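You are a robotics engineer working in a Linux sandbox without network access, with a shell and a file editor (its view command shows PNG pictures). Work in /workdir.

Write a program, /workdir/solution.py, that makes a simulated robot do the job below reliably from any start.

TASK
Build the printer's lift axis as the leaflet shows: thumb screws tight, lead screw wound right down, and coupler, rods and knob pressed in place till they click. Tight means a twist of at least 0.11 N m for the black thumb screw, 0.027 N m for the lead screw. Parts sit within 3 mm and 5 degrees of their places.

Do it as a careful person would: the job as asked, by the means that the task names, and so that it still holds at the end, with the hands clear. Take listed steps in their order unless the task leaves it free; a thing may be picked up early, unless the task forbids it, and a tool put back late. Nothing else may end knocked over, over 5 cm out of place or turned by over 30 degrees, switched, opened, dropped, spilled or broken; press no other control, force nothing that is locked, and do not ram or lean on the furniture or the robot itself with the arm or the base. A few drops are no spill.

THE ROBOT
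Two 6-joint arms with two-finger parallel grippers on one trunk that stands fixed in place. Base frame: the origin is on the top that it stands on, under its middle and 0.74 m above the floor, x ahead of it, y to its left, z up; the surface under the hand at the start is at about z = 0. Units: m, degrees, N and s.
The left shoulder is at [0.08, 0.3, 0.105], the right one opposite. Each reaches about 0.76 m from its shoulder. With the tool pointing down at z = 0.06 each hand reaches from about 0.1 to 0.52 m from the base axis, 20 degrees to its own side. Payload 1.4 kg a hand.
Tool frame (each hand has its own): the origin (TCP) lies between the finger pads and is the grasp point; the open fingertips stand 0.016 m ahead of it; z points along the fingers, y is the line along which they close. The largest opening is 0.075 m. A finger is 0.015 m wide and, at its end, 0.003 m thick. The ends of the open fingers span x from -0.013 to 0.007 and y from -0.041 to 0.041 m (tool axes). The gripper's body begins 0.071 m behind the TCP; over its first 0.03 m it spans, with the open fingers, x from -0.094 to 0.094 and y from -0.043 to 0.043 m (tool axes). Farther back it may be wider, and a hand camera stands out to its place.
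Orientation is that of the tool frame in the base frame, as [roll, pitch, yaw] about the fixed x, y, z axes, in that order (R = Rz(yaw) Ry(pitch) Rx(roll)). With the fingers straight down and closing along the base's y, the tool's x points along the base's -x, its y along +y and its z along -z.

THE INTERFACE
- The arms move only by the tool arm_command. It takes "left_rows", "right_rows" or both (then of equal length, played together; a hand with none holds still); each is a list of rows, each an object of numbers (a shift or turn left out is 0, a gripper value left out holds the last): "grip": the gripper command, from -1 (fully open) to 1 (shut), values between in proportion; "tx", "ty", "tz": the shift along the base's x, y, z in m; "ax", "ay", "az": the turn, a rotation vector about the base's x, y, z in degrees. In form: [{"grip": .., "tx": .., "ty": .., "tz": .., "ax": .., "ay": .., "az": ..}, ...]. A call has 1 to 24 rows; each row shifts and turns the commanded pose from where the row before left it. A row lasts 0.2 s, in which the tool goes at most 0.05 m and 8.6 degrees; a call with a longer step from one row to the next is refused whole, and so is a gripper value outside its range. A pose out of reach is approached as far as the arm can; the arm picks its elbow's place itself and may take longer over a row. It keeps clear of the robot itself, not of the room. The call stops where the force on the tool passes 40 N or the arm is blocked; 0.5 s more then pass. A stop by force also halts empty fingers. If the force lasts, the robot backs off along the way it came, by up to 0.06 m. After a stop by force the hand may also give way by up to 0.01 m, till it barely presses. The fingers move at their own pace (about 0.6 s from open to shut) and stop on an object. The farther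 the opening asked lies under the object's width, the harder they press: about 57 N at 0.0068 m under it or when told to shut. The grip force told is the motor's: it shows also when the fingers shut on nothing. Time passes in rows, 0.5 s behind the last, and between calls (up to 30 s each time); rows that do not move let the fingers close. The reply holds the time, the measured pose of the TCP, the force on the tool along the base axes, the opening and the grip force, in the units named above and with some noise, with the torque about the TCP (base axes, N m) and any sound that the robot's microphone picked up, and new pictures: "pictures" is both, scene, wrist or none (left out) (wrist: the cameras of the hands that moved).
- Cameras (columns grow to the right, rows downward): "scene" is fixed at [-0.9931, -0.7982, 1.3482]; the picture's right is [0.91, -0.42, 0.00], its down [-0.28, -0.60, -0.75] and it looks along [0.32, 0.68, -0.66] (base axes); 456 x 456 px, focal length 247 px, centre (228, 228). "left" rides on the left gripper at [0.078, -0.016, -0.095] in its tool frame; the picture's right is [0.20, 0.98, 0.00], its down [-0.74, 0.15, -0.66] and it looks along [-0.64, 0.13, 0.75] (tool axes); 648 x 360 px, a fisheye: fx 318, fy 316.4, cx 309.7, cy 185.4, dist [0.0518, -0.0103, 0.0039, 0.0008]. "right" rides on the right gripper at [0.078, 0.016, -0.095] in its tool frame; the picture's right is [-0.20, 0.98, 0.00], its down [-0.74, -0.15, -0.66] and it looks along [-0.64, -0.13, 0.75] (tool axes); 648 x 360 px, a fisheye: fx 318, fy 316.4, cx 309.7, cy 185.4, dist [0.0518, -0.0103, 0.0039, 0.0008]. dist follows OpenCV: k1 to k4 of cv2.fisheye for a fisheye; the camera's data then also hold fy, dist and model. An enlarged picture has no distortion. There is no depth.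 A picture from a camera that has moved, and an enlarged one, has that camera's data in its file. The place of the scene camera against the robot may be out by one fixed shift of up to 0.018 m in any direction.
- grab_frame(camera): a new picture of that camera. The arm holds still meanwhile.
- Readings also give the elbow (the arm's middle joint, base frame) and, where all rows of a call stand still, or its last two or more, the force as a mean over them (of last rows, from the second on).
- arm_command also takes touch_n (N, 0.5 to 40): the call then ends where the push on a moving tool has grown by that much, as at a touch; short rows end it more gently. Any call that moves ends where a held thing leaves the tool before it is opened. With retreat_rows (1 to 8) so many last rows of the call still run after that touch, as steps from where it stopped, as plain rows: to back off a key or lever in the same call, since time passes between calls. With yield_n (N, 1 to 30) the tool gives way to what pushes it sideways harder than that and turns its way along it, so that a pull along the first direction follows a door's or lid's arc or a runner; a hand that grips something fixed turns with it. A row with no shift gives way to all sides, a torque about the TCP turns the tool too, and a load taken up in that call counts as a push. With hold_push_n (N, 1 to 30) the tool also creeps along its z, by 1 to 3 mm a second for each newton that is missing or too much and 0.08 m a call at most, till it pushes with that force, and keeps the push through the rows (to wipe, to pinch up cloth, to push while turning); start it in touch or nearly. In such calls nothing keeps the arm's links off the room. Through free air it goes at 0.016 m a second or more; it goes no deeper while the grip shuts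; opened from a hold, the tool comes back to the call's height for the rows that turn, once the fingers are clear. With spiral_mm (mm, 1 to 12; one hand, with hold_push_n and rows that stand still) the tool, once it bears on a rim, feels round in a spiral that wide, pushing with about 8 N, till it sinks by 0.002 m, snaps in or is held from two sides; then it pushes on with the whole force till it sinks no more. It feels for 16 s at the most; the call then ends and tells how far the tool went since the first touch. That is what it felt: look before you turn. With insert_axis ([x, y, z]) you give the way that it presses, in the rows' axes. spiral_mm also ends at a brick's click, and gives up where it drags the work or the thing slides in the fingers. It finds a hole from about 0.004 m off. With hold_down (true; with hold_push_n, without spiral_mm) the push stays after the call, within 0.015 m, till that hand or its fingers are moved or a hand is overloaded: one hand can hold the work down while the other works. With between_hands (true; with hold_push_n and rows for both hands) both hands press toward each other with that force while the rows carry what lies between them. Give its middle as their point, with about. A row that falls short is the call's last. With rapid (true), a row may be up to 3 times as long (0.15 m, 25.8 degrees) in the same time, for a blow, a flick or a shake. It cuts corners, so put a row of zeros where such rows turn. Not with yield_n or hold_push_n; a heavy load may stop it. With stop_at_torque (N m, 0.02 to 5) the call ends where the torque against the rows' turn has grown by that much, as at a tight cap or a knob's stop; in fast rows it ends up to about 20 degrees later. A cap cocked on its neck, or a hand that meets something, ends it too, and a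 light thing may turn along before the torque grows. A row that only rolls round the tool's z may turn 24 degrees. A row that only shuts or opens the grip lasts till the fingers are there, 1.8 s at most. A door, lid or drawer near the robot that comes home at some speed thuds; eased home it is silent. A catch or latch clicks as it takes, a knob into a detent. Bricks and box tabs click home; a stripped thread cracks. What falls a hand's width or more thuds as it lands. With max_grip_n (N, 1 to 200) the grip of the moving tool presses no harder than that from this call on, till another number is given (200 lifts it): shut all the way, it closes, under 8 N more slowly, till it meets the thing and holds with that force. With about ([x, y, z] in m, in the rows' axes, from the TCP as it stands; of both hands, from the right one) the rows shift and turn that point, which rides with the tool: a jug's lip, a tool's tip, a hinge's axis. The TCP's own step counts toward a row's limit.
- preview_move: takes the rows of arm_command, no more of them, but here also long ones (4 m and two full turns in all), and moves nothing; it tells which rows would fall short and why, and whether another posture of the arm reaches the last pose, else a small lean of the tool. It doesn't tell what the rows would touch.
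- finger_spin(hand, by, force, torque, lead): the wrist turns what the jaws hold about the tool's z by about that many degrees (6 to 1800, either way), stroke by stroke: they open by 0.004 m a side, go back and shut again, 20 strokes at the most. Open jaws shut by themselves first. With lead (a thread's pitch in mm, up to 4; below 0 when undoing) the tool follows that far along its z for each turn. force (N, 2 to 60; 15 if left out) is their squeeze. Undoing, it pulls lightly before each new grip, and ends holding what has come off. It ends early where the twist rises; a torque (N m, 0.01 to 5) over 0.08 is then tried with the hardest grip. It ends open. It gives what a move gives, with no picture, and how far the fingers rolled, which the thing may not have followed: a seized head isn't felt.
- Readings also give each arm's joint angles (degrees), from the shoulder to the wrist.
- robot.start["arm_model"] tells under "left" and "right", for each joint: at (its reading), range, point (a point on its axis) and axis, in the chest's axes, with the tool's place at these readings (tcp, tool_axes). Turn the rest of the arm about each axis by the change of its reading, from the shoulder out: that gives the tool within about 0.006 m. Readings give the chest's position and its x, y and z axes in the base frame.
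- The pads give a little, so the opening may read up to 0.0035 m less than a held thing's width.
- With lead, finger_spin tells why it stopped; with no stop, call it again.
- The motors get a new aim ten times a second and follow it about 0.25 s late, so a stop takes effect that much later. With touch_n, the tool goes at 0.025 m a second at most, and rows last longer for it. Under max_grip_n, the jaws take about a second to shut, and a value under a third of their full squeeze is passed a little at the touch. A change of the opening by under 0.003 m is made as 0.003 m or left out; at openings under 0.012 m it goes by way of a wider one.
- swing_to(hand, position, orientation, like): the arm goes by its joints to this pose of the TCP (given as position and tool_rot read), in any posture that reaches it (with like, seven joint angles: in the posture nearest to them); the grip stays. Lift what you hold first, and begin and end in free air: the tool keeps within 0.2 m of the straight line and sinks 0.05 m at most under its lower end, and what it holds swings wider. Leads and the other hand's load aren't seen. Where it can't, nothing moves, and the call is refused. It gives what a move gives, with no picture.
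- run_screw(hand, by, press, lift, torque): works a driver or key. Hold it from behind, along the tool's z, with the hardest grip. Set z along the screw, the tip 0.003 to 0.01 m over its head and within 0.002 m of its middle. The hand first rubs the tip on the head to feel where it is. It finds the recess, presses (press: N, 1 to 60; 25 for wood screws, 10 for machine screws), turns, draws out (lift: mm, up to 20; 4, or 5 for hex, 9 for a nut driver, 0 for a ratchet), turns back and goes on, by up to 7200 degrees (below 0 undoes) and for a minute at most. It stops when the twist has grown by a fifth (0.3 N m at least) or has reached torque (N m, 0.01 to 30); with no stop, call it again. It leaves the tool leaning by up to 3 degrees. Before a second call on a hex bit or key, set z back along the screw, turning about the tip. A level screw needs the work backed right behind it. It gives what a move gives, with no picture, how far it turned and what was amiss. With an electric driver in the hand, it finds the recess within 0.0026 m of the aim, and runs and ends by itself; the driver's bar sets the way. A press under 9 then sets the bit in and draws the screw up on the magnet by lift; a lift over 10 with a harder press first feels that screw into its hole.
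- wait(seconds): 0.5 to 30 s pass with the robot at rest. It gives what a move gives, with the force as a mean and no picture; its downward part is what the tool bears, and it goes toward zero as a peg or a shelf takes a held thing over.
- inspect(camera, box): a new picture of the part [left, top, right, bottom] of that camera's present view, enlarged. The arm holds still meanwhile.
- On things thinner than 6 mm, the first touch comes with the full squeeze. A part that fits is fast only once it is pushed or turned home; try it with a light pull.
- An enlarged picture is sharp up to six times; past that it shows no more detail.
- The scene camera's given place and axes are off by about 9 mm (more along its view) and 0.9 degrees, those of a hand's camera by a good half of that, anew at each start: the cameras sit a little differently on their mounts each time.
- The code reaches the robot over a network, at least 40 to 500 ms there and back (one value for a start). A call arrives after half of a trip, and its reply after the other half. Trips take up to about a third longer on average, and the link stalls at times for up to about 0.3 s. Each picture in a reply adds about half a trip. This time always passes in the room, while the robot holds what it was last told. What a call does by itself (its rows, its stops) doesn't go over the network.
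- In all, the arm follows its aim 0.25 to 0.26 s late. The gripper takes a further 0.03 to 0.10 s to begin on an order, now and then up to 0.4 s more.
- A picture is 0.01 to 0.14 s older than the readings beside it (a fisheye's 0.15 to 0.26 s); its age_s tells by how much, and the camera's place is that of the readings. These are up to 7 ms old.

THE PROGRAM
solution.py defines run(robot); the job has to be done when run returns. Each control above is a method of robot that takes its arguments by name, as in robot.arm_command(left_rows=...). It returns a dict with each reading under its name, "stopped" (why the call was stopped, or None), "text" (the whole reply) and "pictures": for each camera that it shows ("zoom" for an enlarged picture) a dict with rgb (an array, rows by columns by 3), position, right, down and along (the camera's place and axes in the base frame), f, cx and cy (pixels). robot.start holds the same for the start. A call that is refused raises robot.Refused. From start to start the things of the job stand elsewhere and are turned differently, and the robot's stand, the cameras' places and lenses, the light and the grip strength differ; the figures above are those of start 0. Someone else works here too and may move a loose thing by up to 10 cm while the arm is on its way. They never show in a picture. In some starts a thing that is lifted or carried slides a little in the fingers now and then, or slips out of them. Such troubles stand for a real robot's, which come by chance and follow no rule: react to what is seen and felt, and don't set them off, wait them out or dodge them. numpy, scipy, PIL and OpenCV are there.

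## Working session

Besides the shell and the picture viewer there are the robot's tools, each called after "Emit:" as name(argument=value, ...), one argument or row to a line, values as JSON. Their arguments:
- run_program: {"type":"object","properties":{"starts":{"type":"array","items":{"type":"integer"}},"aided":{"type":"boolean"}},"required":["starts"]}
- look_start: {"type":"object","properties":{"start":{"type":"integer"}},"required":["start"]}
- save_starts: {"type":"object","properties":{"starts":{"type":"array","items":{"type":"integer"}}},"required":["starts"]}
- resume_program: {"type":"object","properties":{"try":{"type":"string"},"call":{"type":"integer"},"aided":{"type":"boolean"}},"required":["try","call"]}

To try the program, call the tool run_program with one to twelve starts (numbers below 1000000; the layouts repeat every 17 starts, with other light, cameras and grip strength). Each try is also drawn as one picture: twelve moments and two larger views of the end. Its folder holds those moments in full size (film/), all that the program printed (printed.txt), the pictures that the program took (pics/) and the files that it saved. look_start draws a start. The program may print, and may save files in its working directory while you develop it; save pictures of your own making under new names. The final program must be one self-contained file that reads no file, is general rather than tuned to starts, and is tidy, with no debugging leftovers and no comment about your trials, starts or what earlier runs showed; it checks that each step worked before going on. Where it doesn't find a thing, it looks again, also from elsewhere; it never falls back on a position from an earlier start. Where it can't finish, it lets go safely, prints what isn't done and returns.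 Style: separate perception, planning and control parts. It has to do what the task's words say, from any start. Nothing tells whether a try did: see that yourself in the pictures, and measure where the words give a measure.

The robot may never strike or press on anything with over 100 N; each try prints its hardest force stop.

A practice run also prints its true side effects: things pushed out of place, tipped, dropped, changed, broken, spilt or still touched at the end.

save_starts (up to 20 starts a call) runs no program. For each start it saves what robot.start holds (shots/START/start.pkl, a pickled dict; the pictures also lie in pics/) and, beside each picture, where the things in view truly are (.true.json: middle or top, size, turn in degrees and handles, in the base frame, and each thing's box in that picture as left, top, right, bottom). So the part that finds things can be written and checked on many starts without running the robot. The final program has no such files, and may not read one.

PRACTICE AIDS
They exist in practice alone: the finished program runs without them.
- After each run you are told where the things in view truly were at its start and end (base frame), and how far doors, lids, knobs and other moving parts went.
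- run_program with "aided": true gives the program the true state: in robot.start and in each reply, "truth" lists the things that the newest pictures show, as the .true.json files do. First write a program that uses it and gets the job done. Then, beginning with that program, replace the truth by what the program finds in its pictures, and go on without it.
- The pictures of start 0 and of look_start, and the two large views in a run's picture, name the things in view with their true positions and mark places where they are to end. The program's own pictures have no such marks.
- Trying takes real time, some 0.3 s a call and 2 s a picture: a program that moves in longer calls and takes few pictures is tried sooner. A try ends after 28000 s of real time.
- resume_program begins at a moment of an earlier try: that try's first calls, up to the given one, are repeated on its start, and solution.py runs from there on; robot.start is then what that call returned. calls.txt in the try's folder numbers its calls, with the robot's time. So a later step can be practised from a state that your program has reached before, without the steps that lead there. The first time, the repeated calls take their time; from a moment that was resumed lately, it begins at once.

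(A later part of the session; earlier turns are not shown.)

```bash
cd /workdir/dev; cat src/f_eyes.py
```

```text
def picture_pose(picture):
    axes = np.array([picture['right'], picture['down'], picture['along']], float).T
    return frame(Rotation.from_matrix(axes).as_matrix(), picture['position'])


def table_tint(rgb):
    """The tones of the table's wood under a camera's colour cast."""
    tones = tones_of(cv2.blur(rgb, (5, 5)))[::4, ::4].reshape(-1, 3)
    wood = (tones[:, 0] > 0.05) & (tones[:, 0] < 0.45) & (tones[:, 1] < -0.25) & (tones[:, 1] > -0.8) & (tones[:, 2] > 3.8)
    return np.median(tones[wood, :2], 0) if wood.sum() > 50 else np.array([0.22, -0.45])


# A finger's silhouette as its camera sees it: ends (x, y from the pad, z) in mm, side, samples.
FINGER_EDGES = [((4.9, 3.12, 15.1), (4.9, 7.54, -9.3), 1, 18), ((4.9, 7.54, -9.3), (4.9, 23.6, -47.7), 1, 26),
                ((4.9, 23.6, -47.7), (4.9, 23.4, -56.0), 1, 4), ((3.9, 0, 16.6), (-7.1, 0, 16.6), -1, 8),
                ((-7.1, 0, 16.6), (-36.4, 1.7, -14.4), -1, 22), ((-36.4, 1.7, -14.4), (-57.5, 3.0, -39.4), -1, 12)]


def finger_outline(opening, T):
    points, tangents, inside_first = [], [], []
    for side in (1, -1):
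        for *ends, outward, count in FINGER_EDGES:
            a, b = ((np.array(end) * MM + [0, opening / 2, 0]) * [1, side, 1] for end in ends)
            p, t = along_line(a, b, norm(b - a) / count)
            across = np.cross(apply(T, p), t @ T[:3, :3].T) @ T[:3, :3]
            points.append(p)
            tangents.append(t)
            inside_first.append(across[:, 1] * side * outward > 0)
    first = np.concatenate(inside_first)
    return Outline(np.vstack(points), np.vstack(tangents), np.where(first, 'dark', ''),
                   np.where(first, '', 'dark'), np.zeros(len(first)), np.ones(len(first)))


class Shot:
    """A wide picture with the readings of both arms at that time."""

    def __init__(self, hand, view, belief, link):
        self.hand, self.view = hand, view
        self.readings = {side: (belief.reading[side].copy(), belief.play[side].copy(), link.opening(side)) for side in HANDS}


def ring_strengths(view, face, radii):
    """How plain an edge runs round the middle of a flat face, at each of these radii."""
    around, across = np.radians(np.arange(0, 360, 6)), np.arange(-0.6, 0.61, 0.15) * MM
    radius = np.add.outer(radii, across).reshape(-1, 1)
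    points = np.stack(np.broadcast_arrays(radius * np.cos(around), radius * np.sin(around), 0.0), -1)
    light = np.log(view.sample(view.project(apply(face, points))) + 12).reshape(len(radii), len(across), -1, 3)
    return np.percentile(np.linalg.norm(light[:, 4:] - light[:, :-4], axis=-1).max(1), 40, axis=1)


def end_face(name, pose):
    """The frame of the end of a part that is turned to the camera, and whether that is its top; None if it is seen edge on."""
    is_top = inverse(pose)[2, 3] > 0
    face = pose @ shift(*top_of(name) * is_top)
    return (face, is_top) if abs(unit(inverse(face)[:3, 3])[2]) > 0.3 else None


def shows_wrong_end(view, name, pose):
    """Whether the bore of the knob, or the nut or bearing of a bar, shows that it lies the other way up than at this pose."""
    end = name in ('knob', *BARS) and end_face(name, pose)
    if not end:
        return False
    face, is_top = end
    ring = view.project(apply(face, along_circle((0, 0), 7.7 * MM, 0, 1)[0]))
    if not view.holds(ring).all():
        return False
    if name == 'knob':
        return is_top and ring_strengths(view, face, np.array([4.4]) * MM)[0] > 0.17
    return (likeness(main_solid(name).colour, view.tones(view.sample(ring))).mean() > 0.5) == is_top


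def shaft_light(view, pose, heights, bodies):
    """The brightness of a rod or the lead screw in stripes (rows) at these heights along it, and where it can be seen."""
    around = np.radians(heading(inverse(pose)[:3, 3]) + np.arange(-50, 51, 10))[:, None]
    points = apply(pose, np.stack(np.broadcast_arrays(3.8 * MM * np.cos(around), 3.8 * MM * np.sin(around), heights), -1))
    pixels = view.project(points)
    seen = trace(bodies, unit(points.reshape(-1, 3)))[0].reshape(points.shape[:2]) > np.linalg.norm(points, axis=-1) - 0.002
    return np.log(view.sample(pixels).mean(-1) + 10), seen & view.holds(pixels)


def ripple_strengths(heights, light, seen):
    """How plain the ripple of the lead screw's thread is at these heights along it; NaN where it is hidden."""
    window = (int(round(RIPPLE / (heights[1] - heights[0]))), 1)
    wave = light * np.exp(2j * np.pi * heights / RIPPLE)
    strength = np.hypot(*(cv2.blur(cv2.blur(part, window), window) for part in (wave.real.copy(), wave.imag.copy())))
    seen = cv2.erode(seen.astype(np.uint8), np.ones((3, 2 * window[0])))
    return np.where(seen.sum(0) > 2, (strength * seen).sum(0) / np.maximum(seen.sum(0), 1), np.nan)


LEAST_SAMPLES = 18


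class Eyes:
    """Takes pictures with the hands' cameras and measures things in them."""

    def __init__(self, link, belief):
        self.link, self.belief = link, belief
        self.tint, self.lens = {}, {}
        for hand in HANDS:
            picture = link.robot.start['pictures'][hand]
            self.tint[hand] = table_tint(picture['rgb'])
            self.lens[hand] = View(picture, self.tint[hand])
            mount = inverse(link.read_pose(hand)) @ picture_pose(picture)
            belief.put(camera_of(hand), hand, mount, spread(4, 0.45))
            belief.constrain('base', hand, link.read_pose(hand), np.linalg.inv(spread(9, 90)))

    def wide(self, hand):
        return View(self.link.picture(hand), self.tint[hand])

    def shot(self, hand):
        return Shot(hand, self.wide(hand), self.belief, self.link)

    def close(self, hand, points):
        """An enlarged picture that holds these points of the camera's frame, or None."""
        lens = self.lens[hand]
        pixels = lens.project(points)
        low, high = pixels.min(0) - 4, pixels.max(0) + 4
        grow = np.maximum(0, np.maximum(54, 0.7 * (high - low).max()) - (high - low)) / 2
        low, high = np.maximum(low - grow, 0), np.minimum(high + grow, [lens.width, lens.height])
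        if (high - low).min() < 20 or (points[:, 2] < 0.02).all():
            return None
        return View(self.link.picture(hand, [int(v) for v in (*low, *high)]), self.tint[hand])

    def surroundings(self, hand, name):
        """The other parts near a part, and the fingers, in a camera's frame."""
        to_camera = inverse(self.belief.pose(camera_of(hand)))
        centre = apply(to_camera @ self.belief.pose(name), middle_of(name))
        reach = norm(np.subtract(*bounds(shape_of(name)))) / 2
        others = []
        for other in self.belief.parts():
            if other != name:
                T = to_camera @ self.belief.pose(other)
                at = apply(T, middle_of(other))
                apart = norm(at - unit(centre) * np.clip(at @ unit(centre), 0, norm(centre) + 0.1))
                if apart < reach + norm(np.subtract(*bounds(shape_of(other)))) / 2:
                    others.append((shape_of(other), T))
        return others, [(finger_bodies(self.link.opening(h)), to_camera @ self.belief.pose(h)) for h in HANDS]

    def outliner(self, hand, name):
        solids, around = shape_of(name), self.surroundings(hand, name)
        spacing = np.clip(norm(np.subtract(*bounds(solids))) / 45, 0.001, 0.0035)
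        return lambda T: visible_outline(solids, T, spacing, *around)

    def fit(self, hand, name, view, outline_at, least_support):
        guess, J, prior = self.belief.relative(camera_of(hand), name)
        prior = 1.004 * prior + spread(0.08, 0.06)
        fit = self.fitted(hand, name, view, outline_at, guess, prior)
        twist = to_twist(inverse(guess) @ fit.pose)
        surprise = float(np.sqrt(twist @ np.linalg.solve(prior, twist)))
        if kind_of(name) == 'screw' and self.belief.parent[name] == 'base':
            least_support = max(least_support, 0.66)
        good = fit.support >= least_support and surprise < 7 if fit.samples >= LEAST_SAMPLES else None
        TRACE('fit', hand=hand, name=name, view=view, outline_at=outline_at, guess=guess, prior=prior, fit=fit, surprise=surprise, good=good)
        if good:
            cap = np.linalg.solve(np.eye(6) + fit.information @ (0.004 * prior), fit.information)
            self.belief.absorb(J, prior, twist, cap)
        return good

    def framed(self, hand, name, points=None):
        """An enlarged picture of the place where a part, or these points of it, should be."""
        T, _, covariance = self.belief.relative(camera_of(hand), name)
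        margin = min(0.04, 0.004 + 2 * np.sqrt(np.trace(covariance[:3, :3]) / 2))
        points = corners_of(shape_of(name)) if points is None else points
        return self.close(hand, (apply(T, points)[:, None] + margin * np.vstack([np.eye(3), -np.eye(3)])).reshape(-1, 3))

    def measure(self, hand, name, view=None, least_support=0.45):
        """Looks at a part where it should be; tells whether it is there, or None if that place is hidden."""
        outline_at, T = self.outliner(hand, name), self.belief.relative(camera_of(hand), name)[0]
        outline = outline_at(T)
        in_view = edge_motion(view or self.lens[hand], outline, T)[3]
        if in_view.sum() < LEAST_SAMPLES:
            return None
        view = view or self.framed(hand, name, outline.points[in_view])
        return view and self.fit(hand, name, view, outline_at, least_support)

    def track(self, hands, name, doubts):
        """Measures a part that may have moved by one of these growing amounts."""
        self.belief.loosen(name, doubts[0])
        results = [self.measure(hand, name) for hand in hands]
        if True in results or False not in results:
            return True in results or None
        return any(self.hunt(hands, name, doubt) for doubt in doubts[1:])

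    def guesses(self, hands, name, doubt):
        """Pictures of all the room that a doubt leaves a part, and changes of its pose that suit one of them, best first."""
        before = self.belief.snapshot()
        self.belief.loosen(name, doubt)
        views = [(hand, self.framed(hand, name), self.outliner(hand, name)) for hand in hands]
        views = [view for view in views if view[1]]
        self.belief.go_back(before)
        sizes, axes = np.linalg.eigh(doubt)
        draws = np.random.default_rng(0).standard_normal((30, 6)) * np.linspace(0, 1.3, 30)[:, None] ** 0.5
        trials = []
        for draw, (hand, view, outline_at) in zip(draws, itertools.cycle(views)):
            pose = self.belief.relative(camera_of(hand), name)[0]
            fit = self.trial(hand, name, view, outline_at, from_twist(axes @ (np.sqrt(np.abs(sizes)) * draw)), doubt / 4)
            trials.append((fit.merit(), inverse(pose) @ fit.pose, hand))
        return views, sorted(trials, key=lambda trial: -trial[0])

    def remeasure(self, name, change, doubt, views, first, least_support):
        """Changes a part's pose in the belief and measures it from there in each view, that of one hand first."""
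        self.belief.reframe(name, change)
        self.belief.loosen(name, doubt)
        return [self.measure(hand, name, view, least_support) for hand, view, _ in sorted(views, key=lambda view: view[0] != first)]

    def hunt(self, hands, name, doubt):
        """Fits a part from many poses within a doubt, in all the cameras, and keeps the best."""
        views, trials = self.guesses(hands, name, doubt)
        for merit, change, first in trials[:3]:
            TRACE('hunt', name=name, merit=merit, change=(to_twist(change) * [1e3, 1e3, 1e3, 57.3, 57.3, 57.3]).round(1))
            before = self.belief.snapshot()
            results = self.remeasure(name, change, doubt / 4, views, first, 0.5)
            if merit > 0.5 and True in results and (False not in results or merit > 0.65):
                return True
            self.belief.go_back(before)
        return False

    def track_held(self, hands, name, doubts, wary):
        """Measures a part that may have slid in the fingers by a little or by much; tells whether its pose is sure."""
        self.belief.loosen(name, doubts[0])
        before, held = self.belief.snapshot(), self.belief.local[name]
        results = [self.measure(hand, name, least_support=0.38 if is_long(name) and self.belief.parent[name] == hand else 0.55)
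                   for hand in hands]
        change = inverse(held) @ self.belief.local[name]
        if False not in results and not wary and norm(change[:3, 3]) < 0.003 and lean_of(change) < 2 and not self.slippage(name):
            return True
        outcomes = [self.belief.snapshot()]
        self.belief.go_back(before)
        views, trials = self.guesses(hands, name, doubts[1])
        for hand, _, _ in views:
            for _, change, _ in [trial for trial in trials if trial[2] == hand][:3]:
                before = self.belief.snapshot()
                self.remeasure(name, change, doubts[1] / 9, views, hand, 0.3)
                outcomes.append(self.belief.snapshot())
                self.belief.go_back(before)
        merits = []
        for outcome in outcomes:
            self.belief.go_back(outcome)
            merits.append(self.agreement(name, views) - 0.04 * bool(merits))
        TRACE('held', name=name, merits=np.round(merits, 2), changes=[(to_twist(inverse(held) @ o['local'][name]) * [1e3, 1e3, 1e3, 57.3, 57.3, 57.3]).round().astype(int).tolist() for o in outcomes])
        self.belief.go_back(outcomes[int(np.argmax(merits))])
        slipped = self.slippage(name)
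        if slipped:
            return all(self.remeasure(name, shift(z=-slipped), doubts[1] / 9, [(hand, None, None) for hand in hands], hands[0], 0.4))
        return max(merits) > 0.4

    def slippage(self, name):
        """How much lower than the belief has it a long part hangs in the fingers; 0 if that is little."""
        hand = self.belief.parent[name]
        if name == 'lead screw':
            drop = -(self.thread_rise(hand, name, -0.062, 0.02) or 0.0)
            return drop * (abs(drop) > 0.0035)
        view = is_long(name) and self.framed(hand, name)
        if not view:
            return 0.0
        outline_at, pinch = self.outliner(hand, name), apply(inverse(self.belief.local[name]), PINCH)
        drops = np.arange(-0.012, top_of(name)[2] - pinch[2] + 0.003, 0.003)
        fits = [self.trial(hand, name, view, outline_at, shift(z=-drop), spread([0.3, 0.3, 1.5], [0.2, 1, 0.1], pinch + drop * Z), 0.0)
                for drop in drops]
        found = np.array([(fit.support - 0.4) * fit.samples for fit in fits])
        TRACE('slippage', name=name, found=found.round().astype(int).tolist())
        return drops[found.argmax()] * (found.max() > found[np.abs(drops) < 0.004].max(initial=-99) + 5)

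    def agreement(self, name, views):
        """How well a part's believed pose suits all these views together."""
        fits = [self.trial(hand, name, view, outline_at, np.eye(4), spread(0.1, 0.1), 0.0) for hand, view, outline_at in views]
        return sum(fit.support * fit.samples for fit in fits) / (15 + sum(fit.samples for fit in fits))

    def trial(self, hand, name, view, outline_at, change, doubt, unsure=1.0):
        """Fits a part as if it stood changed from where the belief has it, and leaves the belief as it is."""
        pose, _, covariance = self.belief.relative(camera_of(hand), name)
        return self.fitted(hand, name, view, outline_at, pose @ change, unsure * carried(inverse(change), covariance) + doubt)

    def fitted(self, hand, name, view, outline_at, guess, prior):
        """A fit of a part's edges; that of a loose part counts less if it can't be right."""
        fit = fit_edges(view, outline_at, guess, prior, roughness_of(name))
        if self.belief.parent.get(name) == 'base':
            if shows_wrong_end(view, name, fit.pose) or kind_of(name) == 'screw' and self.intrudes(hand, name, fit.pose):
                fit.support *= 0.4
        return fit

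    def intrudes(self, hand, name, pose):
        """Whether a part at this pose in a camera would reach into another."""
        balls = part_balls(name)
        centres = apply(self.belief.pose(camera_of(hand)) @ pose, balls[:, :3])
        return any((block.distance(centres) - balls[:, 3]).min() < -0.0035 for block in self.belief.blocks(name))

    def identify(self, hand, name, rests, least_support):
        """Finds in which of some ways a part rests, where the belief holds only the spot under its heart."""
        spot, reach = self.belief.relative(camera_of(hand), name)[0], reach_of(name) + 0.008
        tallest = max(apply(rest, corners_of(shape_of(name)))[:, 2].max() for rest in rests)
        view = self.close(hand, apply(spot, np.array(list(itertools.product((-1, 1), (-1, 1), (0, 1)))) * [reach, reach, tallest]))
        if view is None:
            return False
        outline_at = self.outliner(hand, name)
        trials = self.resting_trials(hand, name, view, outline_at, rests, [(0, 0)])
        if 0.2 < trials[0][0] < 0.85 and reach < 0.04:
            trials += self.resting_trials(hand, name, view, outline_at, rests, np.array([(9, 0), (-9, 0), (0, 9), (0, -9)]) * MM)
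            trials.sort(key=lambda trial: -trial[0])
        if 0.2 < trials[0][0] < 0.65 and len(rests) > 1:
            trials += self.leaning_trials(hand, name, view, outline_at, [change for _, change, _ in trials[:5]])
        TRACE('identify', name=name, merits=sorted([(round(t[0], 2), round(lean_of(t[1])), round(yaw_of(t[1]))) for t in trials])[::-1][:4])
        merit, change, doubt = max(trials, key=lambda trial: trial[0])
        self.belief.reframe(name, change)
        self.belief.loosen(name, doubt)
        return merit > least_support - 0.15 and self.measure(hand, name, view, least_support)

    def resting_trials(self, hand, name, view, outline_at, rests, offsets):
        """Fits of a part in these ways of resting, begun so far from its spot: merit, pose and doubt, best first."""
        spot, trials = self.belief.relative(camera_of(hand), name)[0], []
        for rest, offset in itertools.product(rests, offsets):
            yaws = yaws_of(name, rest, 30)
            doubt = carried(inverse(rest), spread(0.1, [0.1, 0.1, 13 if len(yaws) > 1 else 0.1]))
            doubt += spread(0.1, [0.1, 2 * is_lying(rest) + 0.1, 0.1], heart_of(name))
            for yaw in yaws:
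                fit = self.trial(hand, name, view, outline_at, on_table(*offset, yaw) @ rest, doubt)
                found = inverse(spot) @ fit.pose
                place = apply(found, heart_of(name))[:2] * any(offset)
                turned = yaw_of(found @ inverse(rest)) if len(yaws) > 1 else 0.0
                trials.append((fit.merit() - 0.06 * (lean_of(rest) > 150), on_table(*place, turned) @ rest, doubt / 3))
        return sorted(trials, key=lambda trial: -trial[0])

    def leaning_trials(self, hand, name, view, outline_at, changes):
        """Fits of a part that may be propped up on something, near these ways of resting."""
        spot, heart, trials = self.belief.relative(camera_of(hand), name)[0], shift(*heart_of(name)), []
        for change, tip in itertools.product(changes, ((X, 14), (X, -14), (Y, 14), (Y, -14))):
            guess = shift(z=0.004) @ change @ heart @ frame(change[:3, :3].T @ turn(*tip)[:3, :3] @ change[:3, :3]) @ inverse(heart)
            fit = self.trial(hand, name, view, outline_at, guess, spread(3, 8, heart_of(name)))
            if fit.merit() > 0.62:
                trials.append((fit.merit() - 0.12, inverse(spot) @ fit.pose, spread(2, 3, heart_of(name))))
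        return trials

    def orient_stand(self, hand, view, holes):
        """Turns the stand in the belief so that its wide holes lie at the end where the rods are."""
        stand, fingers = self.belief.relative(camera_of(hand), 'stand')[0], self.surroundings(hand, 'stand')[1]
        outline_at = lambda T: visible_outline(shape_of('rod'), T, 0.003, [(shape_of('stand'), stand)], fingers)
        ways = [np.eye(4), turn(Z, 180)]
        fits = [[fit_edges(view, outline_at, stand @ way @ hole, LOOSE_IN_HOLE) for hole in holes] for way in ways]
        TRACE('orient', merits=[[(round(fit.support, 2), fit.samples) for fit in these] for these in fits])
        self.belief.reframe('stand', ways[int(np.argmax([sum((fit.support - 0.35) * fit.samples for fit in these) for these in fits]))])

    def read_bore(self, hand, name):
        """Looks into an end of the coupler: whether its wide bore is at the upper end of its frame; None if unclear."""
        end = end_face(name, self.belief.relative(camera_of(hand), name)[0])
        view = end and self.framed(hand, name)
        if not view:
            return None
        narrow, wide = ring_strengths(view, end[0], np.array([3.5, 5.0]) * MM)
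        TRACE('bore', narrow=narrow, wide=wide)
        if max(narrow, wide) < 0.17 or 0.45 < wide / narrow < 0.8:
            return None
        return bool((wide > 0.6 * narrow) == end[1])

    def read_shaft(self, hand, name, heights):
        """The light on a long part at heights along it and where it can be seen, or None."""
        view, (others, fingers) = self.framed(hand, name, np.outer(heights[::50], Z)), self.surroundings(hand, name)
        return view and shaft_light(view, self.belief.relative(camera_of(hand), name)[0], heights, others + fingers)

    def read_thread(self, hand, name, heights):
        shaft = self.read_shaft(hand, name, heights)
        return shaft and ripple_strengths(heights, *shaft)

    def band_is_high(self, hand, name):
        """Whether a rod's dark band lies at the upper end of its frame; None if unclear."""
        shaft = self.read_shaft(hand, name, np.arange(0, top_of(name)[2], 0.0002))
        if shaft is None:
            return None
        light = np.where(shaft[1].mean(0) > 0.7, np.percentile(shaft[0], 85, axis=0), np.nan)
        stretches = np.lib.stride_tricks.sliding_window_view(light, 20).max(1) - np.nanmedian(np.r_[light, 4.0])
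        low, high = stretches[:60].min(), stretches[-60:].min()
        TRACE('band', low=low, high=high)
        return bool(high == np.fmin(low, high)) if np.fmin(low, high) < -0.6 and not abs(low - high) < 0.4 else None

    def thread_rise(self, hand, name, least, most):
        """How much higher the lead screw's thread ends than the belief has it; None if that can't be seen."""
        rises = np.arange(least, most, 0.0001)
        strength = self.read_thread(hand, name, THREAD_END + rises)
        if strength is None or np.isfinite(strength).sum() < 200:
            return None
        level = 0.35 * np.nanpercentile(strength, 88)
        end = int(np.cumsum(np.nan_to_num(np.clip(strength / level - 1, -1, 1))).argmax())
        below, above = strength[max(0, end - 60):end - 10], strength[end + 15:end + 65]
        TRACE('thread', rise=rises[end] * 1e3, level=level, below=below.sum() / 50, above=above.sum() / 50)
        return rises[end] if len(below) == len(above) == 50 and below.mean() > 3 * above.mean() else None

    def thread_is_low(self, hand, name):
        """Whether the lead screw's thread lies at the lower end of its frame; None if unclear."""
        strength = self.read_thread(hand, name, np.arange(0, top_of(name)[2], 0.0001))
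        low, high = (np.nan, np.nan) if strength is None else (strength[50:350].mean(), strength[-350:-50].mean())
        return bool(low > high) if max(low, high) > 2.5 * min(low, high) else None

    def ends_as_thought(self, hand, name):
        return {'coupler': self.read_bore, 'rod': self.band_is_high, 'lead screw': self.thread_is_low}[kind_of(name)](hand, name)

    def teal_patches(self, hand, view):
        """Rays to the teal patches of a wide picture that are as large as the foot, largest first."""
        teal = likeness('teal', view.tones(cv2.blur(view.smooth, (3, 3)))) > 0.5
        _, _, stats, centres = cv2.connectedComponentsWithStats(teal.astype(np.uint8))
        camera, rays = self.belief.pose(camera_of(hand)), view.rays(centres[1:])
        falling = -rays @ camera[2, :3]
        distances = (camera[2, 3] - 0.02) / np.maximum(falling, 1e-3)
        areas = stats[1:, 4] * (distances / view.focal[0]) ** 2 * (falling > 0.5)
        return [rays[i] * distances[i] for i in np.argsort(-areas)[:2] if 0.003 < areas[i] < 0.02]

    def spot_foot(self, hand, view):
        """Finds the foot in a wide picture while the arm's errors are not yet known."""
        camera = camera_of(hand)
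        for patch in self.teal_patches(hand, view):
            before, new = self.belief.snapshot(), 'foot' not in self.belief.local
            if new:
                self.belief.put('foot', 'base', shift(*apply(self.belief.pose(camera), patch)[:2]), spread([80, 80, 0.1], 0.05))
            T = self.belief.relative(camera, 'foot')[0]
            sight, miss = unit(patch @ T[:3, :3]), unit(patch) * norm(apply(T, 0.02 * Z)) - apply(T, 0.02 * Z)
            if norm(miss) < 0.09:
                across = np.zeros((6, 6))
                across[:3, :3] = (np.eye(3) - np.outer(sight, sight)) / 0.005 ** 2
                self.belief.constrain(camera, 'foot', moved(T, miss), across)
                if self.identify(hand, 'foot', [np.eye(4)], 0.62) if new else self.measure(hand, 'foot', least_support=0.62):
                    return True
            self.belief.go_back(before)
        return False

    def measure_fingers(self, hand):
        opening = self.link.opening(hand)
        T = inverse(self.belief.local[camera_of(hand)])
        view = self.close(hand, apply(T, finger_outline(opening, T).points * [1, 1.15, 1] + [0, 0, 0.006]))
        return self.fit(hand, hand, view, lambda T: finger_outline(opening, T), 0.5)
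```

```bash
cd /workdir/dev; cat src/g_tgrasp.py
```

```text
class Hold:
    """A way to pinch a part: its width there, the heights and sideways places of the pinch (best first),
    how much wider the fingers open to take it and the way they leave it by, in the tool's axes; all in mm.

    The pads may be skewed against the part's axis (by 90 degrees they pinch it endwise) and turned about it,
    and those on a round part that lies may slant against the level."""

    TILTS = np.array([0, 10, 20, 26, 32, 38, 44, 50, 55, 60, 70, 80, 90, 105, 120, 135, 142, 150, 165])

    def __init__(self, width, heights, places=(0,), spare=13, way_out=(0, 0, -45), skews=(0,), turns=(0,), slants=(0,)):
        self.width, self.heights, self.places = width * MM, np.array(heights) * MM, np.array(places) * MM
        self.spare, self.way_out, self.slants = spare * MM, np.array(way_out) * MM, slants
        options = list(itertools.product(enumerate(self.heights), self.places, skews, turns,
                                         np.union1d(self.TILTS, -self.TILTS), np.array([0, 2, 3.5, 5]) * MM))
        self.tools = np.array([shift(place, 0, height) @ turn(Z, turned) @ turn(X, skew_) @ turn(Y, -tilt) @ DOWN
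                               @ shift(*-PINCH - depth * Z) for (_, height), place, skew_, turned, tilt, depth in options])
        self.costs = np.array([0.25 * rank + 40 * abs(place) + abs(skew_ - skews[0]) / 60 + 300 * depth
                               for (rank, _), place, skew_, *_, depth in options])
        self.shallow = np.array([depth > 0 for *_, depth in options])

    def narrow(self):
        return Hold(self.width / MM, self.heights / MM, self.places / MM, 6, self.way_out / MM, slants=SLANTS)

    def backed(self, poses, share=1.0):
        return poses @ shift(*share * self.way_out)

    def grasps(self, name, pose=np.eye(4)):
        """Tool poses in a part's frame that come at it from above, and their costs; a fallen part may be pinched less deep."""
        steep = ((pose @ spins_of(name, pose))[:, 2, :3] @ self.tools[:, :3, 2].T).min(0) < -np.cos(np.radians(48))
        chosen = steep & (~self.shallow | (lean_of(pose) > 45))
        return self.tools[chosen], self.costs[chosen]


SIDEWAYS, SLANTS = (-30, 0, -10), (0, 14, -14, 26, -26)
HOLDS = {
    'foot': Hold(54, (21,), (36, -36, 42, -42)),
    'motor': Hold(42, (30, 32.5)),
    'strap': Hold(34, (8.6, 9.4, 10.4), (0, 18, -18)),
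    'screw': Hold(17, (27,)),
    'coupler': Hold(19, (15, 18)),
    'rod': Hold(10, (108, 116, 100, 125, 135), way_out=SIDEWAYS),
    'sleeve': Hold(20, (48, 54, 40, 30, 20, 12)),
    'carriage': Hold(34, (9.2, 10), (0, 22, -22, 40, -40)),
    'bushing': Hold(21, (20.5,)),
    'lead screw': Hold(8, (85, 95, 105, 75, 65), way_out=SIDEWAYS),
    'top block': Hold(34, (9.5, 11), (0, 22, -22)),
    'knob': Hold(26, (9.5, 11)),
}
SHANK_HOLD = Hold(4.8, (8, 5), (0, 2, -2), 11, skews=(0, 18, -18), slants=SLANTS)
SHAFT_HOLD = Hold(5, (53,), spare=15, turns=range(0, 90, 10))
WEIGHTS = {'foot': 2.0, 'motor': 2.7, 'rod': 1.0, 'carriage': 0.5, 'lead screw': 0.5, 'top block': 0.5}
SLIDES = [shift(*PINCH - 0.003 * Z) @ turn(Y, angle) @ shift(*-PINCH) for angle in (5, -5)]
SPARE_TO_LEAVE, HOVER = 0.008, 0.016
# The least gap to other things and the least degrees to a joint's limit: as a rule, and where nothing else serves.
MARGINS = ((0.0008, 1.5), (-0.001, 0.0), (-0.002, -1.5))


def hold_of(name):
    return HOLDS[kind_of(name)]


def holds_for(name, pose):
    """The usual hold of a part, then those for one that lies close to something."""
    length = bounds(shape_of(name))[1][2] / MM
    holds = [hold_of(name), hold_of(name).narrow()]
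    if 75 < lean_of(pose) < 105 and length < 62:
        holds.append(Hold(length, (length / 2,), spare=9, skews=(90,)))
    if kind_of(name) == 'screw' and lean_of(pose) > 75:
        holds.append(SHANK_HOLD)
    elif is_upside_down(name, pose):
        holds.insert(0, Hold(2 * shape_of(name)[0].circle[2] / MM, (6, 4)))
    return holds + [SHAFT_HOLD] * (name == 'motor' and lean_of(pose) < 20)


def squared(grasp):
    """A skewed grasp as it is once the closing pads have turned the part square to them."""
    skew_, pinch = np.degrees(np.arcsin(np.clip(grasp[2, 1], -1, 1))), shift(*apply(grasp, PINCH))
    return pinch @ turn(np.cross(Z, grasp[:3, 1]), skew_) @ inverse(pinch) @ grasp if 1 < abs(skew_) < 45 else grasp


def spins_of(name, pose, slants=(0,)):
    """The turns about its axis under which a part at this pose looks the same and can be pinched level or at these slants."""
    count, firsts = symmetry_of(name) or 24, [0.0]
    if is_lying(pose):
        count, firsts = 2, firsts if symmetry_of(name) else heading(pose[2, :2]) + np.array(slants)
    return np.array([turn(Z, first + 360 * k / count) for first in firsts for k in range(count)])


class Seat:
    """Where a part is to go and how it gets there; heights are in mm above that place.

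    At each entry the part meets something narrow, at its rest it stops by its own weight, and it may
    be let go by as much as its fall above that. The guides are the parts that it is fitted to."""

    def __init__(self, pose, entries=(), guides=(), rest=0, fall=0, push=0, thread=None, parent='foot'):
        self.pose, self.parent, self.guides, self.push, self.thread = pose, parent, guides, push, thread
        self.entries, self.rest, self.fall = np.array(entries) * MM, rest * MM, fall * MM
        self.top = max(self.entries, default=0.0)

    def falls(self):
        return [fall for fall in np.array([0, 5, 10, 16, 24, 34, 46]) * MM if fall <= self.fall]


class Thread:
    """A thread's pitch in mm, how it is held and squeezed (N) for winding, and the twist (N m) that ends a stroke.

    The fingers follow the sinking screw over its last so many mm."""

    def __init__(self, pitch, hold, squeeze, twist=None, follow=0):
        self.pitch, self.hold, self.squeeze, self.twist, self.follow = pitch * MM, hold, squeeze, twist, follow * MM


class Move:
    """A planned way to take a part: by which hand, under which spin of the part, and where it will be left."""

    def __init__(self, cost, hand, hold, grasp, spin, seat):
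        self.cost, self.hand, self.hold, self.grasp, self.spin, self.seat = cost, hand, hold, grasp, spin, seat


def cheapest(moves):
    return min((move for move in moves if move and move.cost < np.inf), key=lambda move: move.cost, default=None)


def station_costs(full, bare, hold, poses, rises, push, least_gap, least_slack):
    """For tool poses at which a part is taken or left: how poor each is; inf where it can't be done.

    The open hand must be able to back off, the hand with the part to stand so much higher, and the
    motors to aim far enough for the push. With a rise of 0 the part is known to fit into the hand."""
    stops = [(full, hold.backed(poses, share)) for share in (0, 0.33, 1) if share or 0 not in rises]
    stops += [(bare, moved(poses, rise * Z)) for rise in rises]
    cost = (np.degrees(np.arccos(np.clip(-poses[:, 2, 2], -1, 1))) / 32) ** 2
    alive = np.flatnonzero(np.all([full.slack(full.belief.solve(full.hand, stop)) > least_slack for _, stop in stops], 0))
    if push and len(alive):
        q = full.belief.solve(full.hand, poses[alive])
        ahead = yielding(full.hand, q, push)
        cost[alive] += 0.4 * np.maximum(0, 2 - full.slack(q + ahead)) + (push / strongest_push(full.hand, q)) ** 2
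    for space, stop in stops:
        q, gap = space.postures(stop[alive], least_slack)
        good = gap >= least_gap
        alive, q, gap = alive[good], q[good], gap[good]
        cost[alive] += 0.6 * np.exp(-gap / 0.003) + 0.5 * np.exp(-space.slack(q) / 4) + 0.1 * (q[:, 4] / 40) ** 2 + space.ill_luck(q)
    result = np.full(len(poses), np.inf)
    result[alive] = cost[alive]
    return result


class Planner:
    """Chooses hands, grasps, viewpoints and spots on the table."""

    def __init__(self, link, belief):
        self.link, self.belief, self.clutter, self.margins = link, belief, list(UNSEEN), MARGINS[0]

    def boldly(self, plan, *arguments):
        """Makes a plan with ever smaller margins till there is one; None if there is none."""
        try:
            for self.margins in MARGINS:
                result = plan(*arguments)
                if result is not None:
                    break
            return result
        finally:
            self.margins = MARGINS[0]

    def blocks(self, without=None):
        return self.clutter + self.belief.blocks(without)

    def body(self, hand, postures=()):
        q = np.vstack([self.belief.true_joints(hand), *postures])
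        return body_balls(self.belief, hand, q, self.link.opening(hand))

    def space(self, hand, others_postures=(), opening=None):
        """The room as it is now, and with the other arm also at these postures."""
        held, cargo = self.belief.held_by(hand), None
        if held:
            cargo = part_balls(held)
            cargo[:, :3] = apply(self.belief.local[held], cargo[:, :3])
        return Space(self.belief, hand, self.blocks(held), opening or self.link.opening(hand), cargo,
                     self.body(OTHER[hand], others_postures))

    def stations(self, hand, name, pose, hold, grasps, rises, spare, push=0):
        """For each grasp: the cost of taking or leaving a part at a pose, and the best spin for it."""
        spins, blocks, opening = spins_of(name, pose, hold.slants), self.blocks(name), hold.width + spare
        full = Space(self.belief, hand, blocks + blocks_of(name, pose), opening)
        poses = (pose @ spins @ grasps[:, None]).reshape(-1, 4, 4)
        cost = station_costs(full, Space(self.belief, hand, blocks, opening), hold, poses, rises, push, *self.margins)
        cost = cost.reshape(-1, len(spins))
        return cost.min(1), spins[cost.argmin(1)]

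    def lift_for(self, name):
        """How far a part is raised to be free of what it stands in."""
        if self.belief.parent[name] == 'foot':
            return SEATS[name].top + HOVER - self.misfit(name)[0][2]
        return 0.032 if name in RACKED else 0.02

    def misfit(self, name):
        """How far a part on the foot lies from its seat, and by what angle it is turned from it."""
        T = inverse(SEATS[name].pose) @ self.belief.local[name]
        turned = wrap(yaw_of(T), 360 / symmetry_of(name)) if symmetry_of(name) else 0.0
        return apply(T, middle_of(name)) - middle_of(name), float(np.hypot(lean_of(T), turned))

    def taking(self, hand, name, pose, hold, grasps):
        return self.stations(hand, name, pose, hold, grasps, [self.lift_for(name)], hold.spare)

    def leaving(self, hand, name, seat, hold, grasps):
        """For each grasp: the cost of bringing a part to its seat, its spin there and the height it is let go at."""
        cost, spins = np.full(len(grasps), np.inf), np.tile(np.eye(4), (len(grasps), 1, 1))
        heights = np.zeros(len(grasps))
        for fall in seat.falls():
            open_ = np.flatnonzero(cost > 90 * fall + 1)
            if len(open_):
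                height = (0.0 if seat.push else seat.rest) + fall
                rises = np.linspace(0, seat.top + HOVER - height, 2 + int(seat.top / 0.04))
                pose = moved(self.belief.pose(seat.parent) @ seat.pose, height * Z)
                new, spin = self.stations(hand, name, pose, hold, grasps[open_], rises, SPARE_TO_LEAVE, seat.push / 2)
                better = new + 90 * fall < cost[open_]
                chosen = open_[better]
                cost[chosen], spins[chosen], heights[chosen] = new[better] + 90 * fall, spin[better], height
        return cost, spins, heights

    def delivery(self, hand, name, seat, hold):
        """For a held part: the cost of bringing it to a seat, its spin there and the height it is let go at; or None."""
        (cost,), (spin,), (height,) = self.leaving(hand, name, seat, hold, inverse(self.belief.local[name])[None])
        return (cost, spin, height) if cost < np.inf else None

    def respin(self, name, move):
        """The spin under which a move's grasp takes a part as it lies now, or None."""
        (cost,), (spin,) = self.taking(move.hand, name, self.belief.pose(name), move.hold, move.grasp[None])
        return spin if cost < np.inf else None

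    def jostling(self, name, before, after):
        """How deep a part that turns from one pose to another would swing into its neighbours."""
        balls = part_balls(name)
        then, now = gaps(np.array([apply(pose, balls[:, :3]) for pose in (before, after)]), balls[:, 3], self.blocks(name))
        return max(0.0, (np.minimum(then, 0.002) - now).max())

    def takes(self, name, pose, hold):
        """The ways to take a part from a pose: for each hand that can, the best grasps with their spins and costs."""
        (grasps, costs), found = hold.grasps(name, pose), []
        for hand in HANDS if len(grasps) else ():
            take, spins = self.taking(hand, name, pose, hold, grasps)
            for i in np.flatnonzero(np.isfinite(take) & (np.abs(grasps[:, 2, 1]) > 0.1)):
                take[i] += 1500 * self.jostling(name, pose, pose @ spins[i] @ grasps[i] @ inverse(squared(grasps[i])))
            best = np.argsort(costs + take)[:min(160, np.isfinite(take).sum())]
            if len(best):
                found.append((hand, hold, grasps[best], spins[best], (costs + take)[best]))
        return found

    def direct(self, name, takes, seat):
        """The best of some ways to take a part by which it comes to a seat in one hand, also if it slides a little; or None."""
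        moves = []
        for hand, hold, grasps, spins, costs in takes:
            held = np.array([squared(grasp) for grasp in grasps])
            total = costs + self.leaving(hand, name, seat, hold, held)[0]
            best = np.flatnonzero(total < total.min() + 1.2)
            for slide in SLIDES if seat.parent == 'foot' and len(best) > 1 else ():
                total[best] += 0.6 * np.isinf(self.leaving(hand, name, seat, hold, held[best] @ slide)[0])
            moves.append(Move(total.min(), hand, hold, grasps[total.argmin()], spins[total.argmin()], seat))
        return cheapest(moves)

    def pressing(self, name, seat):
        """The best way to pinch a part that rests on its seat, so as to push it home; or None."""
        hold, moves = hold_of(name), []
        grasps, costs = hold.grasps(name)
        for hand in HANDS:
            cost, spins = self.stations(hand, name, self.belief.pose(name), hold, grasps, [], SPARE_TO_LEAVE, 2 * seat.push)
            best = (cost + costs).argmin()
            moves.append(Move(cost[best] + costs[best], hand, hold, grasps[best], spins[best], seat))
        return cheapest(moves)

    def free_spots(self, name, reach):
        """A few spots on the table with so much room for a part, near it and in good reach."""
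        grid = np.array(list(itertools.product(np.arange(0.1, 0.46, 0.015), np.arange(-0.48, 0.48, 0.015), [0.008])))
        room = np.min([block.distance(grid) for block in self.blocks(name) + TRUNK], 0)
        spare = room - reach
        wishes = [self.belief.pose(name)[:2, 3], (0.28, 0.0), (0.38, 0.0), (0.32, 0.2), (0.32, -0.2), (0.2, 0.1), (0.2, -0.1)]
        cost = cdist(wishes, grid[:, :2]) + 4 * np.maximum(0, 0.035 - spare) + (spare < 0.008)
        return grid[np.unique(cost.argmin(1)), :2]

    def rests(self, name):
        """Steady poses for a part on free spots of the table; one that is upside down is left to tip onto its side."""
        rests = [rest for rest in resting_poses(name)
                 if lean_of(rest) < 120 and abs(rest[2, 1]) < 0.5 and heart_of(name)[2] * rest[2, 2] < 2 * hold_of(name).width]
        if name in BARS and lean_of(self.belief.pose(name)) > 70:
            rests.append(stood_on_end(name))
        if is_upside_down(name, self.belief.pose(name)):
            rests = [laid_down(name, turn(Y, 108))]
        return self.laid_out(name, rests, reach_of(name))

    def laid_out(self, name, rests, reach):
        return [on_table(*spot, yaw) @ rest for spot, rest in itertools.product(self.free_spots(name, reach), rests)
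                for yaw in yaws_of(name, rest, 45 if is_lying(rest) else 30)]

    def relay(self, name, takes):
        """The best move to a spot on the table from which a part can be brought on to its seat, or None."""
        moves = []
        for via in self.rests(name) if takes else ():
            first = self.direct(name, takes, Seat(via, parent='base'))
            if first and 0.5 * first.cost + 2 < min([np.inf] + [move.cost for move in moves]):
                onward = self.direct(name, self.takes(name, via, hold_of(name)), SEATS[name])
                first.cost = 0.5 * first.cost + 2 + (onward.cost if onward else 20 + lean_of(via) / 20)
                moves.append(first)
        return cheapest(moves)

    def holes_for(self, name):
        """A part's hole in the stand, as a list of seats."""
        if name not in RACKED or 'stand' not in self.belief.local:
            return []
        return [Seat(RACKED[name], [(top_of('stand')[2] - RACKED[name][2, 3]) / MM], fall=5, parent='stand')]

    def hole_under(self, name):
        """The seat in whose hole a held part already stands, or None."""
        for seat in (SEATS[name], *self.holes_for(name)):
            T = inverse(seat.pose) @ self.belief.relative(seat.parent, name)[0]
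            depth = seat.top - T[2, 3]
            if 0.003 < depth < seat.top - seat.rest + 0.006 and norm(T[:2, 3]) < 0.001 + 0.25 * depth and lean_of(T) < 8:
                return seat
        return None

    def refuge(self, hand, name, hold):
        """The best place to set a held part down: on the table, in its hole of the stand, or else on end; or None."""
        seats = [Seat(pose, parent='base', fall=16) for pose in self.rests(name)] + self.holes_for(name)
        on_end = [Seat(pose, parent='base') for pose in self.laid_out(name, [stood_on_end(name)], 0.03) if is_long(name) or name in BARS]
        ways = [(self.delivery(hand, name, seat, hold), seat) for seat in seats + on_end]
        options = [(way[0] + 6 * (seat in on_end), seat) for way, seat in ways if way]
        return min(options, key=lambda option: option[0], default=(0, None))[1]

    def strain(self, foot):
        """The cost of the hardest part to fit with the foot at a pose; round parts can be fitted from any side."""
        before, worst = self.belief.snapshot(), 0.0
        self.belief.local['foot'] = foot
        for name, seat in SEATS.items():
            if symmetry_of(name) and worst < np.inf:
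                grasps, costs = hold_of(name).grasps(name)
                worst = max(worst, min((costs + self.leaving(hand, name, seat, hold_of(name), grasps)[0]).min() for hand in HANDS))
            self.belief.put(name, 'foot', seat.pose, spread(1, 1))
        self.belief.go_back(before)
        return worst

    def foot_site(self):
        """A pose a little way off at which the foot serves better than where it stands, or None."""
        foot, balls = self.belief.pose('foot'), part_balls('foot')
        best = (min(self.strain(foot), 99) - 1.5, None)
        ways = [(0, 0)] + [0.03 * np.array([np.cos(a), np.sin(a)]) for a in np.radians(np.arange(0, 360, 60))]
        for way, angle in itertools.product(ways, (0, 22, -22)) if best[0] > 4 else ():
            site = moved(foot, np.r_[way, 0.0]) @ turn(Z, angle)
            if gaps(apply(site, balls[:, :3] * [1, 1, 0]) + 0.01 * Z, 0.0, self.blocks('foot') + TRUNK).min() > 0.0095:
                best = min(best, (self.strain(site) + 10 * norm(way) + abs(angle) / 100, site), key=lambda option: option[0])
        return best[1]

    def transfer(self, name):
        """The next move that brings a part toward its seat, or None. Clutter mapped right at the part may be the part itself."""
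        pose = self.belief.pose(name)
        for radius in (0.0, 0.016, 0.024, 0.034):
            if radius:
                self.clutter[0].carve(apply(pose, heart_of(name)), radius)
            for hold in holds_for(name, pose):
                takes = self.takes(name, pose, hold)
                move = self.direct(name, takes, SEATS[name]) if hold.width == hold_of(name).width else None
                if move is None or move.cost > 9:
                    move = cheapest([move, self.relay(name, takes)])
                if move:
                    return move
        return None

    def handier(self, name):
        """The next move for a part, which first changes names with its twin if that is easier to take."""
        move, twin = self.transfer(name), name.replace('1', '2')
        if twin != name and self.belief.parent[name] == self.belief.parent.get(twin) == 'base' and (not move or move.cost > 6):
            self.belief.swap(name, twin)
            other = self.transfer(name)
            if other and (not move or other.cost < move.cost - 1):
                return other
            self.belief.swap(name, twin)
        return move

    def removal(self, name):
        """A move that brings a part to the first free spot that serves well, or None."""
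        pose, moves = self.belief.pose(name), []
        for hold in holds_for(name, pose):
            takes = self.takes(name, pose, hold)
            for via in self.rests(name) if takes else ():
                moves.append(self.direct(name, takes, Seat(via, parent='base')))
                if moves[-1] and moves[-1].cost < min(costs.min() for *_, costs in takes) + 3.5:
                    break
            if any(moves):
                break
        return cheapest(moves)

    def neighbours(self, name, pose):
        """The loose parts that lie close to a part at some pose, the nearest first."""
        heart = apply(pose, heart_of(name))[None]
        loose = [other for other in SEATS if other != name and self.belief.parent.get(other) == 'base']
        away = {other: min(block.distance(heart)[0] for block in blocks_of(other, self.belief.pose(other))) for other in loose}
        return [other for other in sorted(loose, key=away.get) if away[other] < reach_of(name) + 0.02]

    def clearing(self, name):
        """A loose part that lies close to another and a move that sets it aside, or None."""
        moves = ((other, self.removal(other)) for other in self.neighbours(name, self.belief.pose(name)))
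        return next(((other, move) for other, move in moves if move), None)

    def lookouts(self, hand, target, distances, elevations, others_postures=(), berth=0.022, tried=(), along=None):
        """Postures from which a hand's camera sees a point, best along some line, and how poor each is."""
        space, mount = self.space(hand, others_postures), self.belief.local[camera_of(hand)]
        for rolls, asides in (((-22, 0, 22), (0,)), ((-50, 0, 50), (-32, 32))):
            poses = viewing_poses(mount, target, distances, elevations, rolls, asides)
            q, gap = space.postures(poses, 3)
            if (gap > berth).sum() > 8:
                break
        q, eye = q[gap > berth], (poses[gap > berth] @ mount)[:, :3, 3]
        distance = np.linalg.norm(eye - target, axis=1)
        sight = target + unit(eye - target)[:, None] * np.array([12, 18, 25, 33, 42, 52, 64, 78, 94, 112, 135])[:, None] * MM
        hidden = (gaps(sight, 0.002, space.blocks) < 0).any(1)
        shaded = (cdist(sight[:, 3:].reshape(-1, 3), space.other[0]) < space.other[1] + 0.012).any(1).reshape(-1, 8).any(1)
        cost = 2.0 * hidden + 3.0 * shaded + 2.5 * (SIDE[hand] * q[:, 0] < -100) + 6 * distance + space.ill_luck(q)
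        cost += np.linalg.norm((q - self.belief.true_joints(hand)) * JOINT_SWEEP, axis=1)
        if along is not None:
            aligned = np.abs(unit(eye - target) @ along)
            q, eye, cost = q[aligned > 0.33], eye[aligned > 0.33], (cost + 5 * (1 - aligned))[aligned > 0.33]
        for place in tried:
            cost += 3 * np.exp(-(np.linalg.norm(unit(eye - target) - unit(place - target), axis=1) / 0.5) ** 2)
        return q, cost

    def strokes(self, name, seat):
        """The hand, grasp and tool headings that wind a screw farthest in one stroke, and the heading to come by; or None."""
        hold, best = seat.thread.hold, (0.0, None)
        axis = frame(origin=(self.belief.pose(seat.parent) @ seat.pose)[:3, 3])
        grasps, costs = hold.grasps(name)
        angles = np.arange(0, -360, -10.0)
        poses = axis @ np.array([turn(Z, angle) for angle in angles]) @ grasps[:, None]
        raised = moved(poses, seat.thread.follow * Z)
        for hand in HANDS:
            space = Space(self.belief, hand, self.blocks(name), hold.width + hold.spare)
            q, gap = space.postures(poses, 4)
            free = (gap > 0.0012) & (space.postures(raised, 4)[1] > 0.0012)
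            doors = np.all([space.postures(hold.backed(raised, share), 2)[1] > 0.0012 for share in (0.33, 0.67, 1)], 0)
            onward = free & np.roll(free, -1, 1) & (np.abs(np.roll(q, -1, 1) - q).max(2) < 25)
            for grasp, cost, row, door, postures in zip(grasps, costs, onward, doors, q):
                lengths = [np.r_[np.roll(row, -first), False].argmin() for first in range(len(row))]
                first = int(np.argmax(lengths))
                steps = np.arange(lengths[first] + 1)
                ways_in = steps[np.roll(door, -first)[steps]]
                cost += 5 * space.ill_luck(np.roll(postures, -first, 0)[steps]).max()
                merit = lengths[first] / (1 + 0.1 * cost + (180 - lean_of(grasp)) / 100)
                if lengths[first] > 2 and len(ways_in) and merit > best[0]:
                    headings = angles[first] - 10 * steps
                    best = (merit, (hand, grasp, headings, headings[ways_in[len(ways_in) // 3]]))
        return best[1]
```

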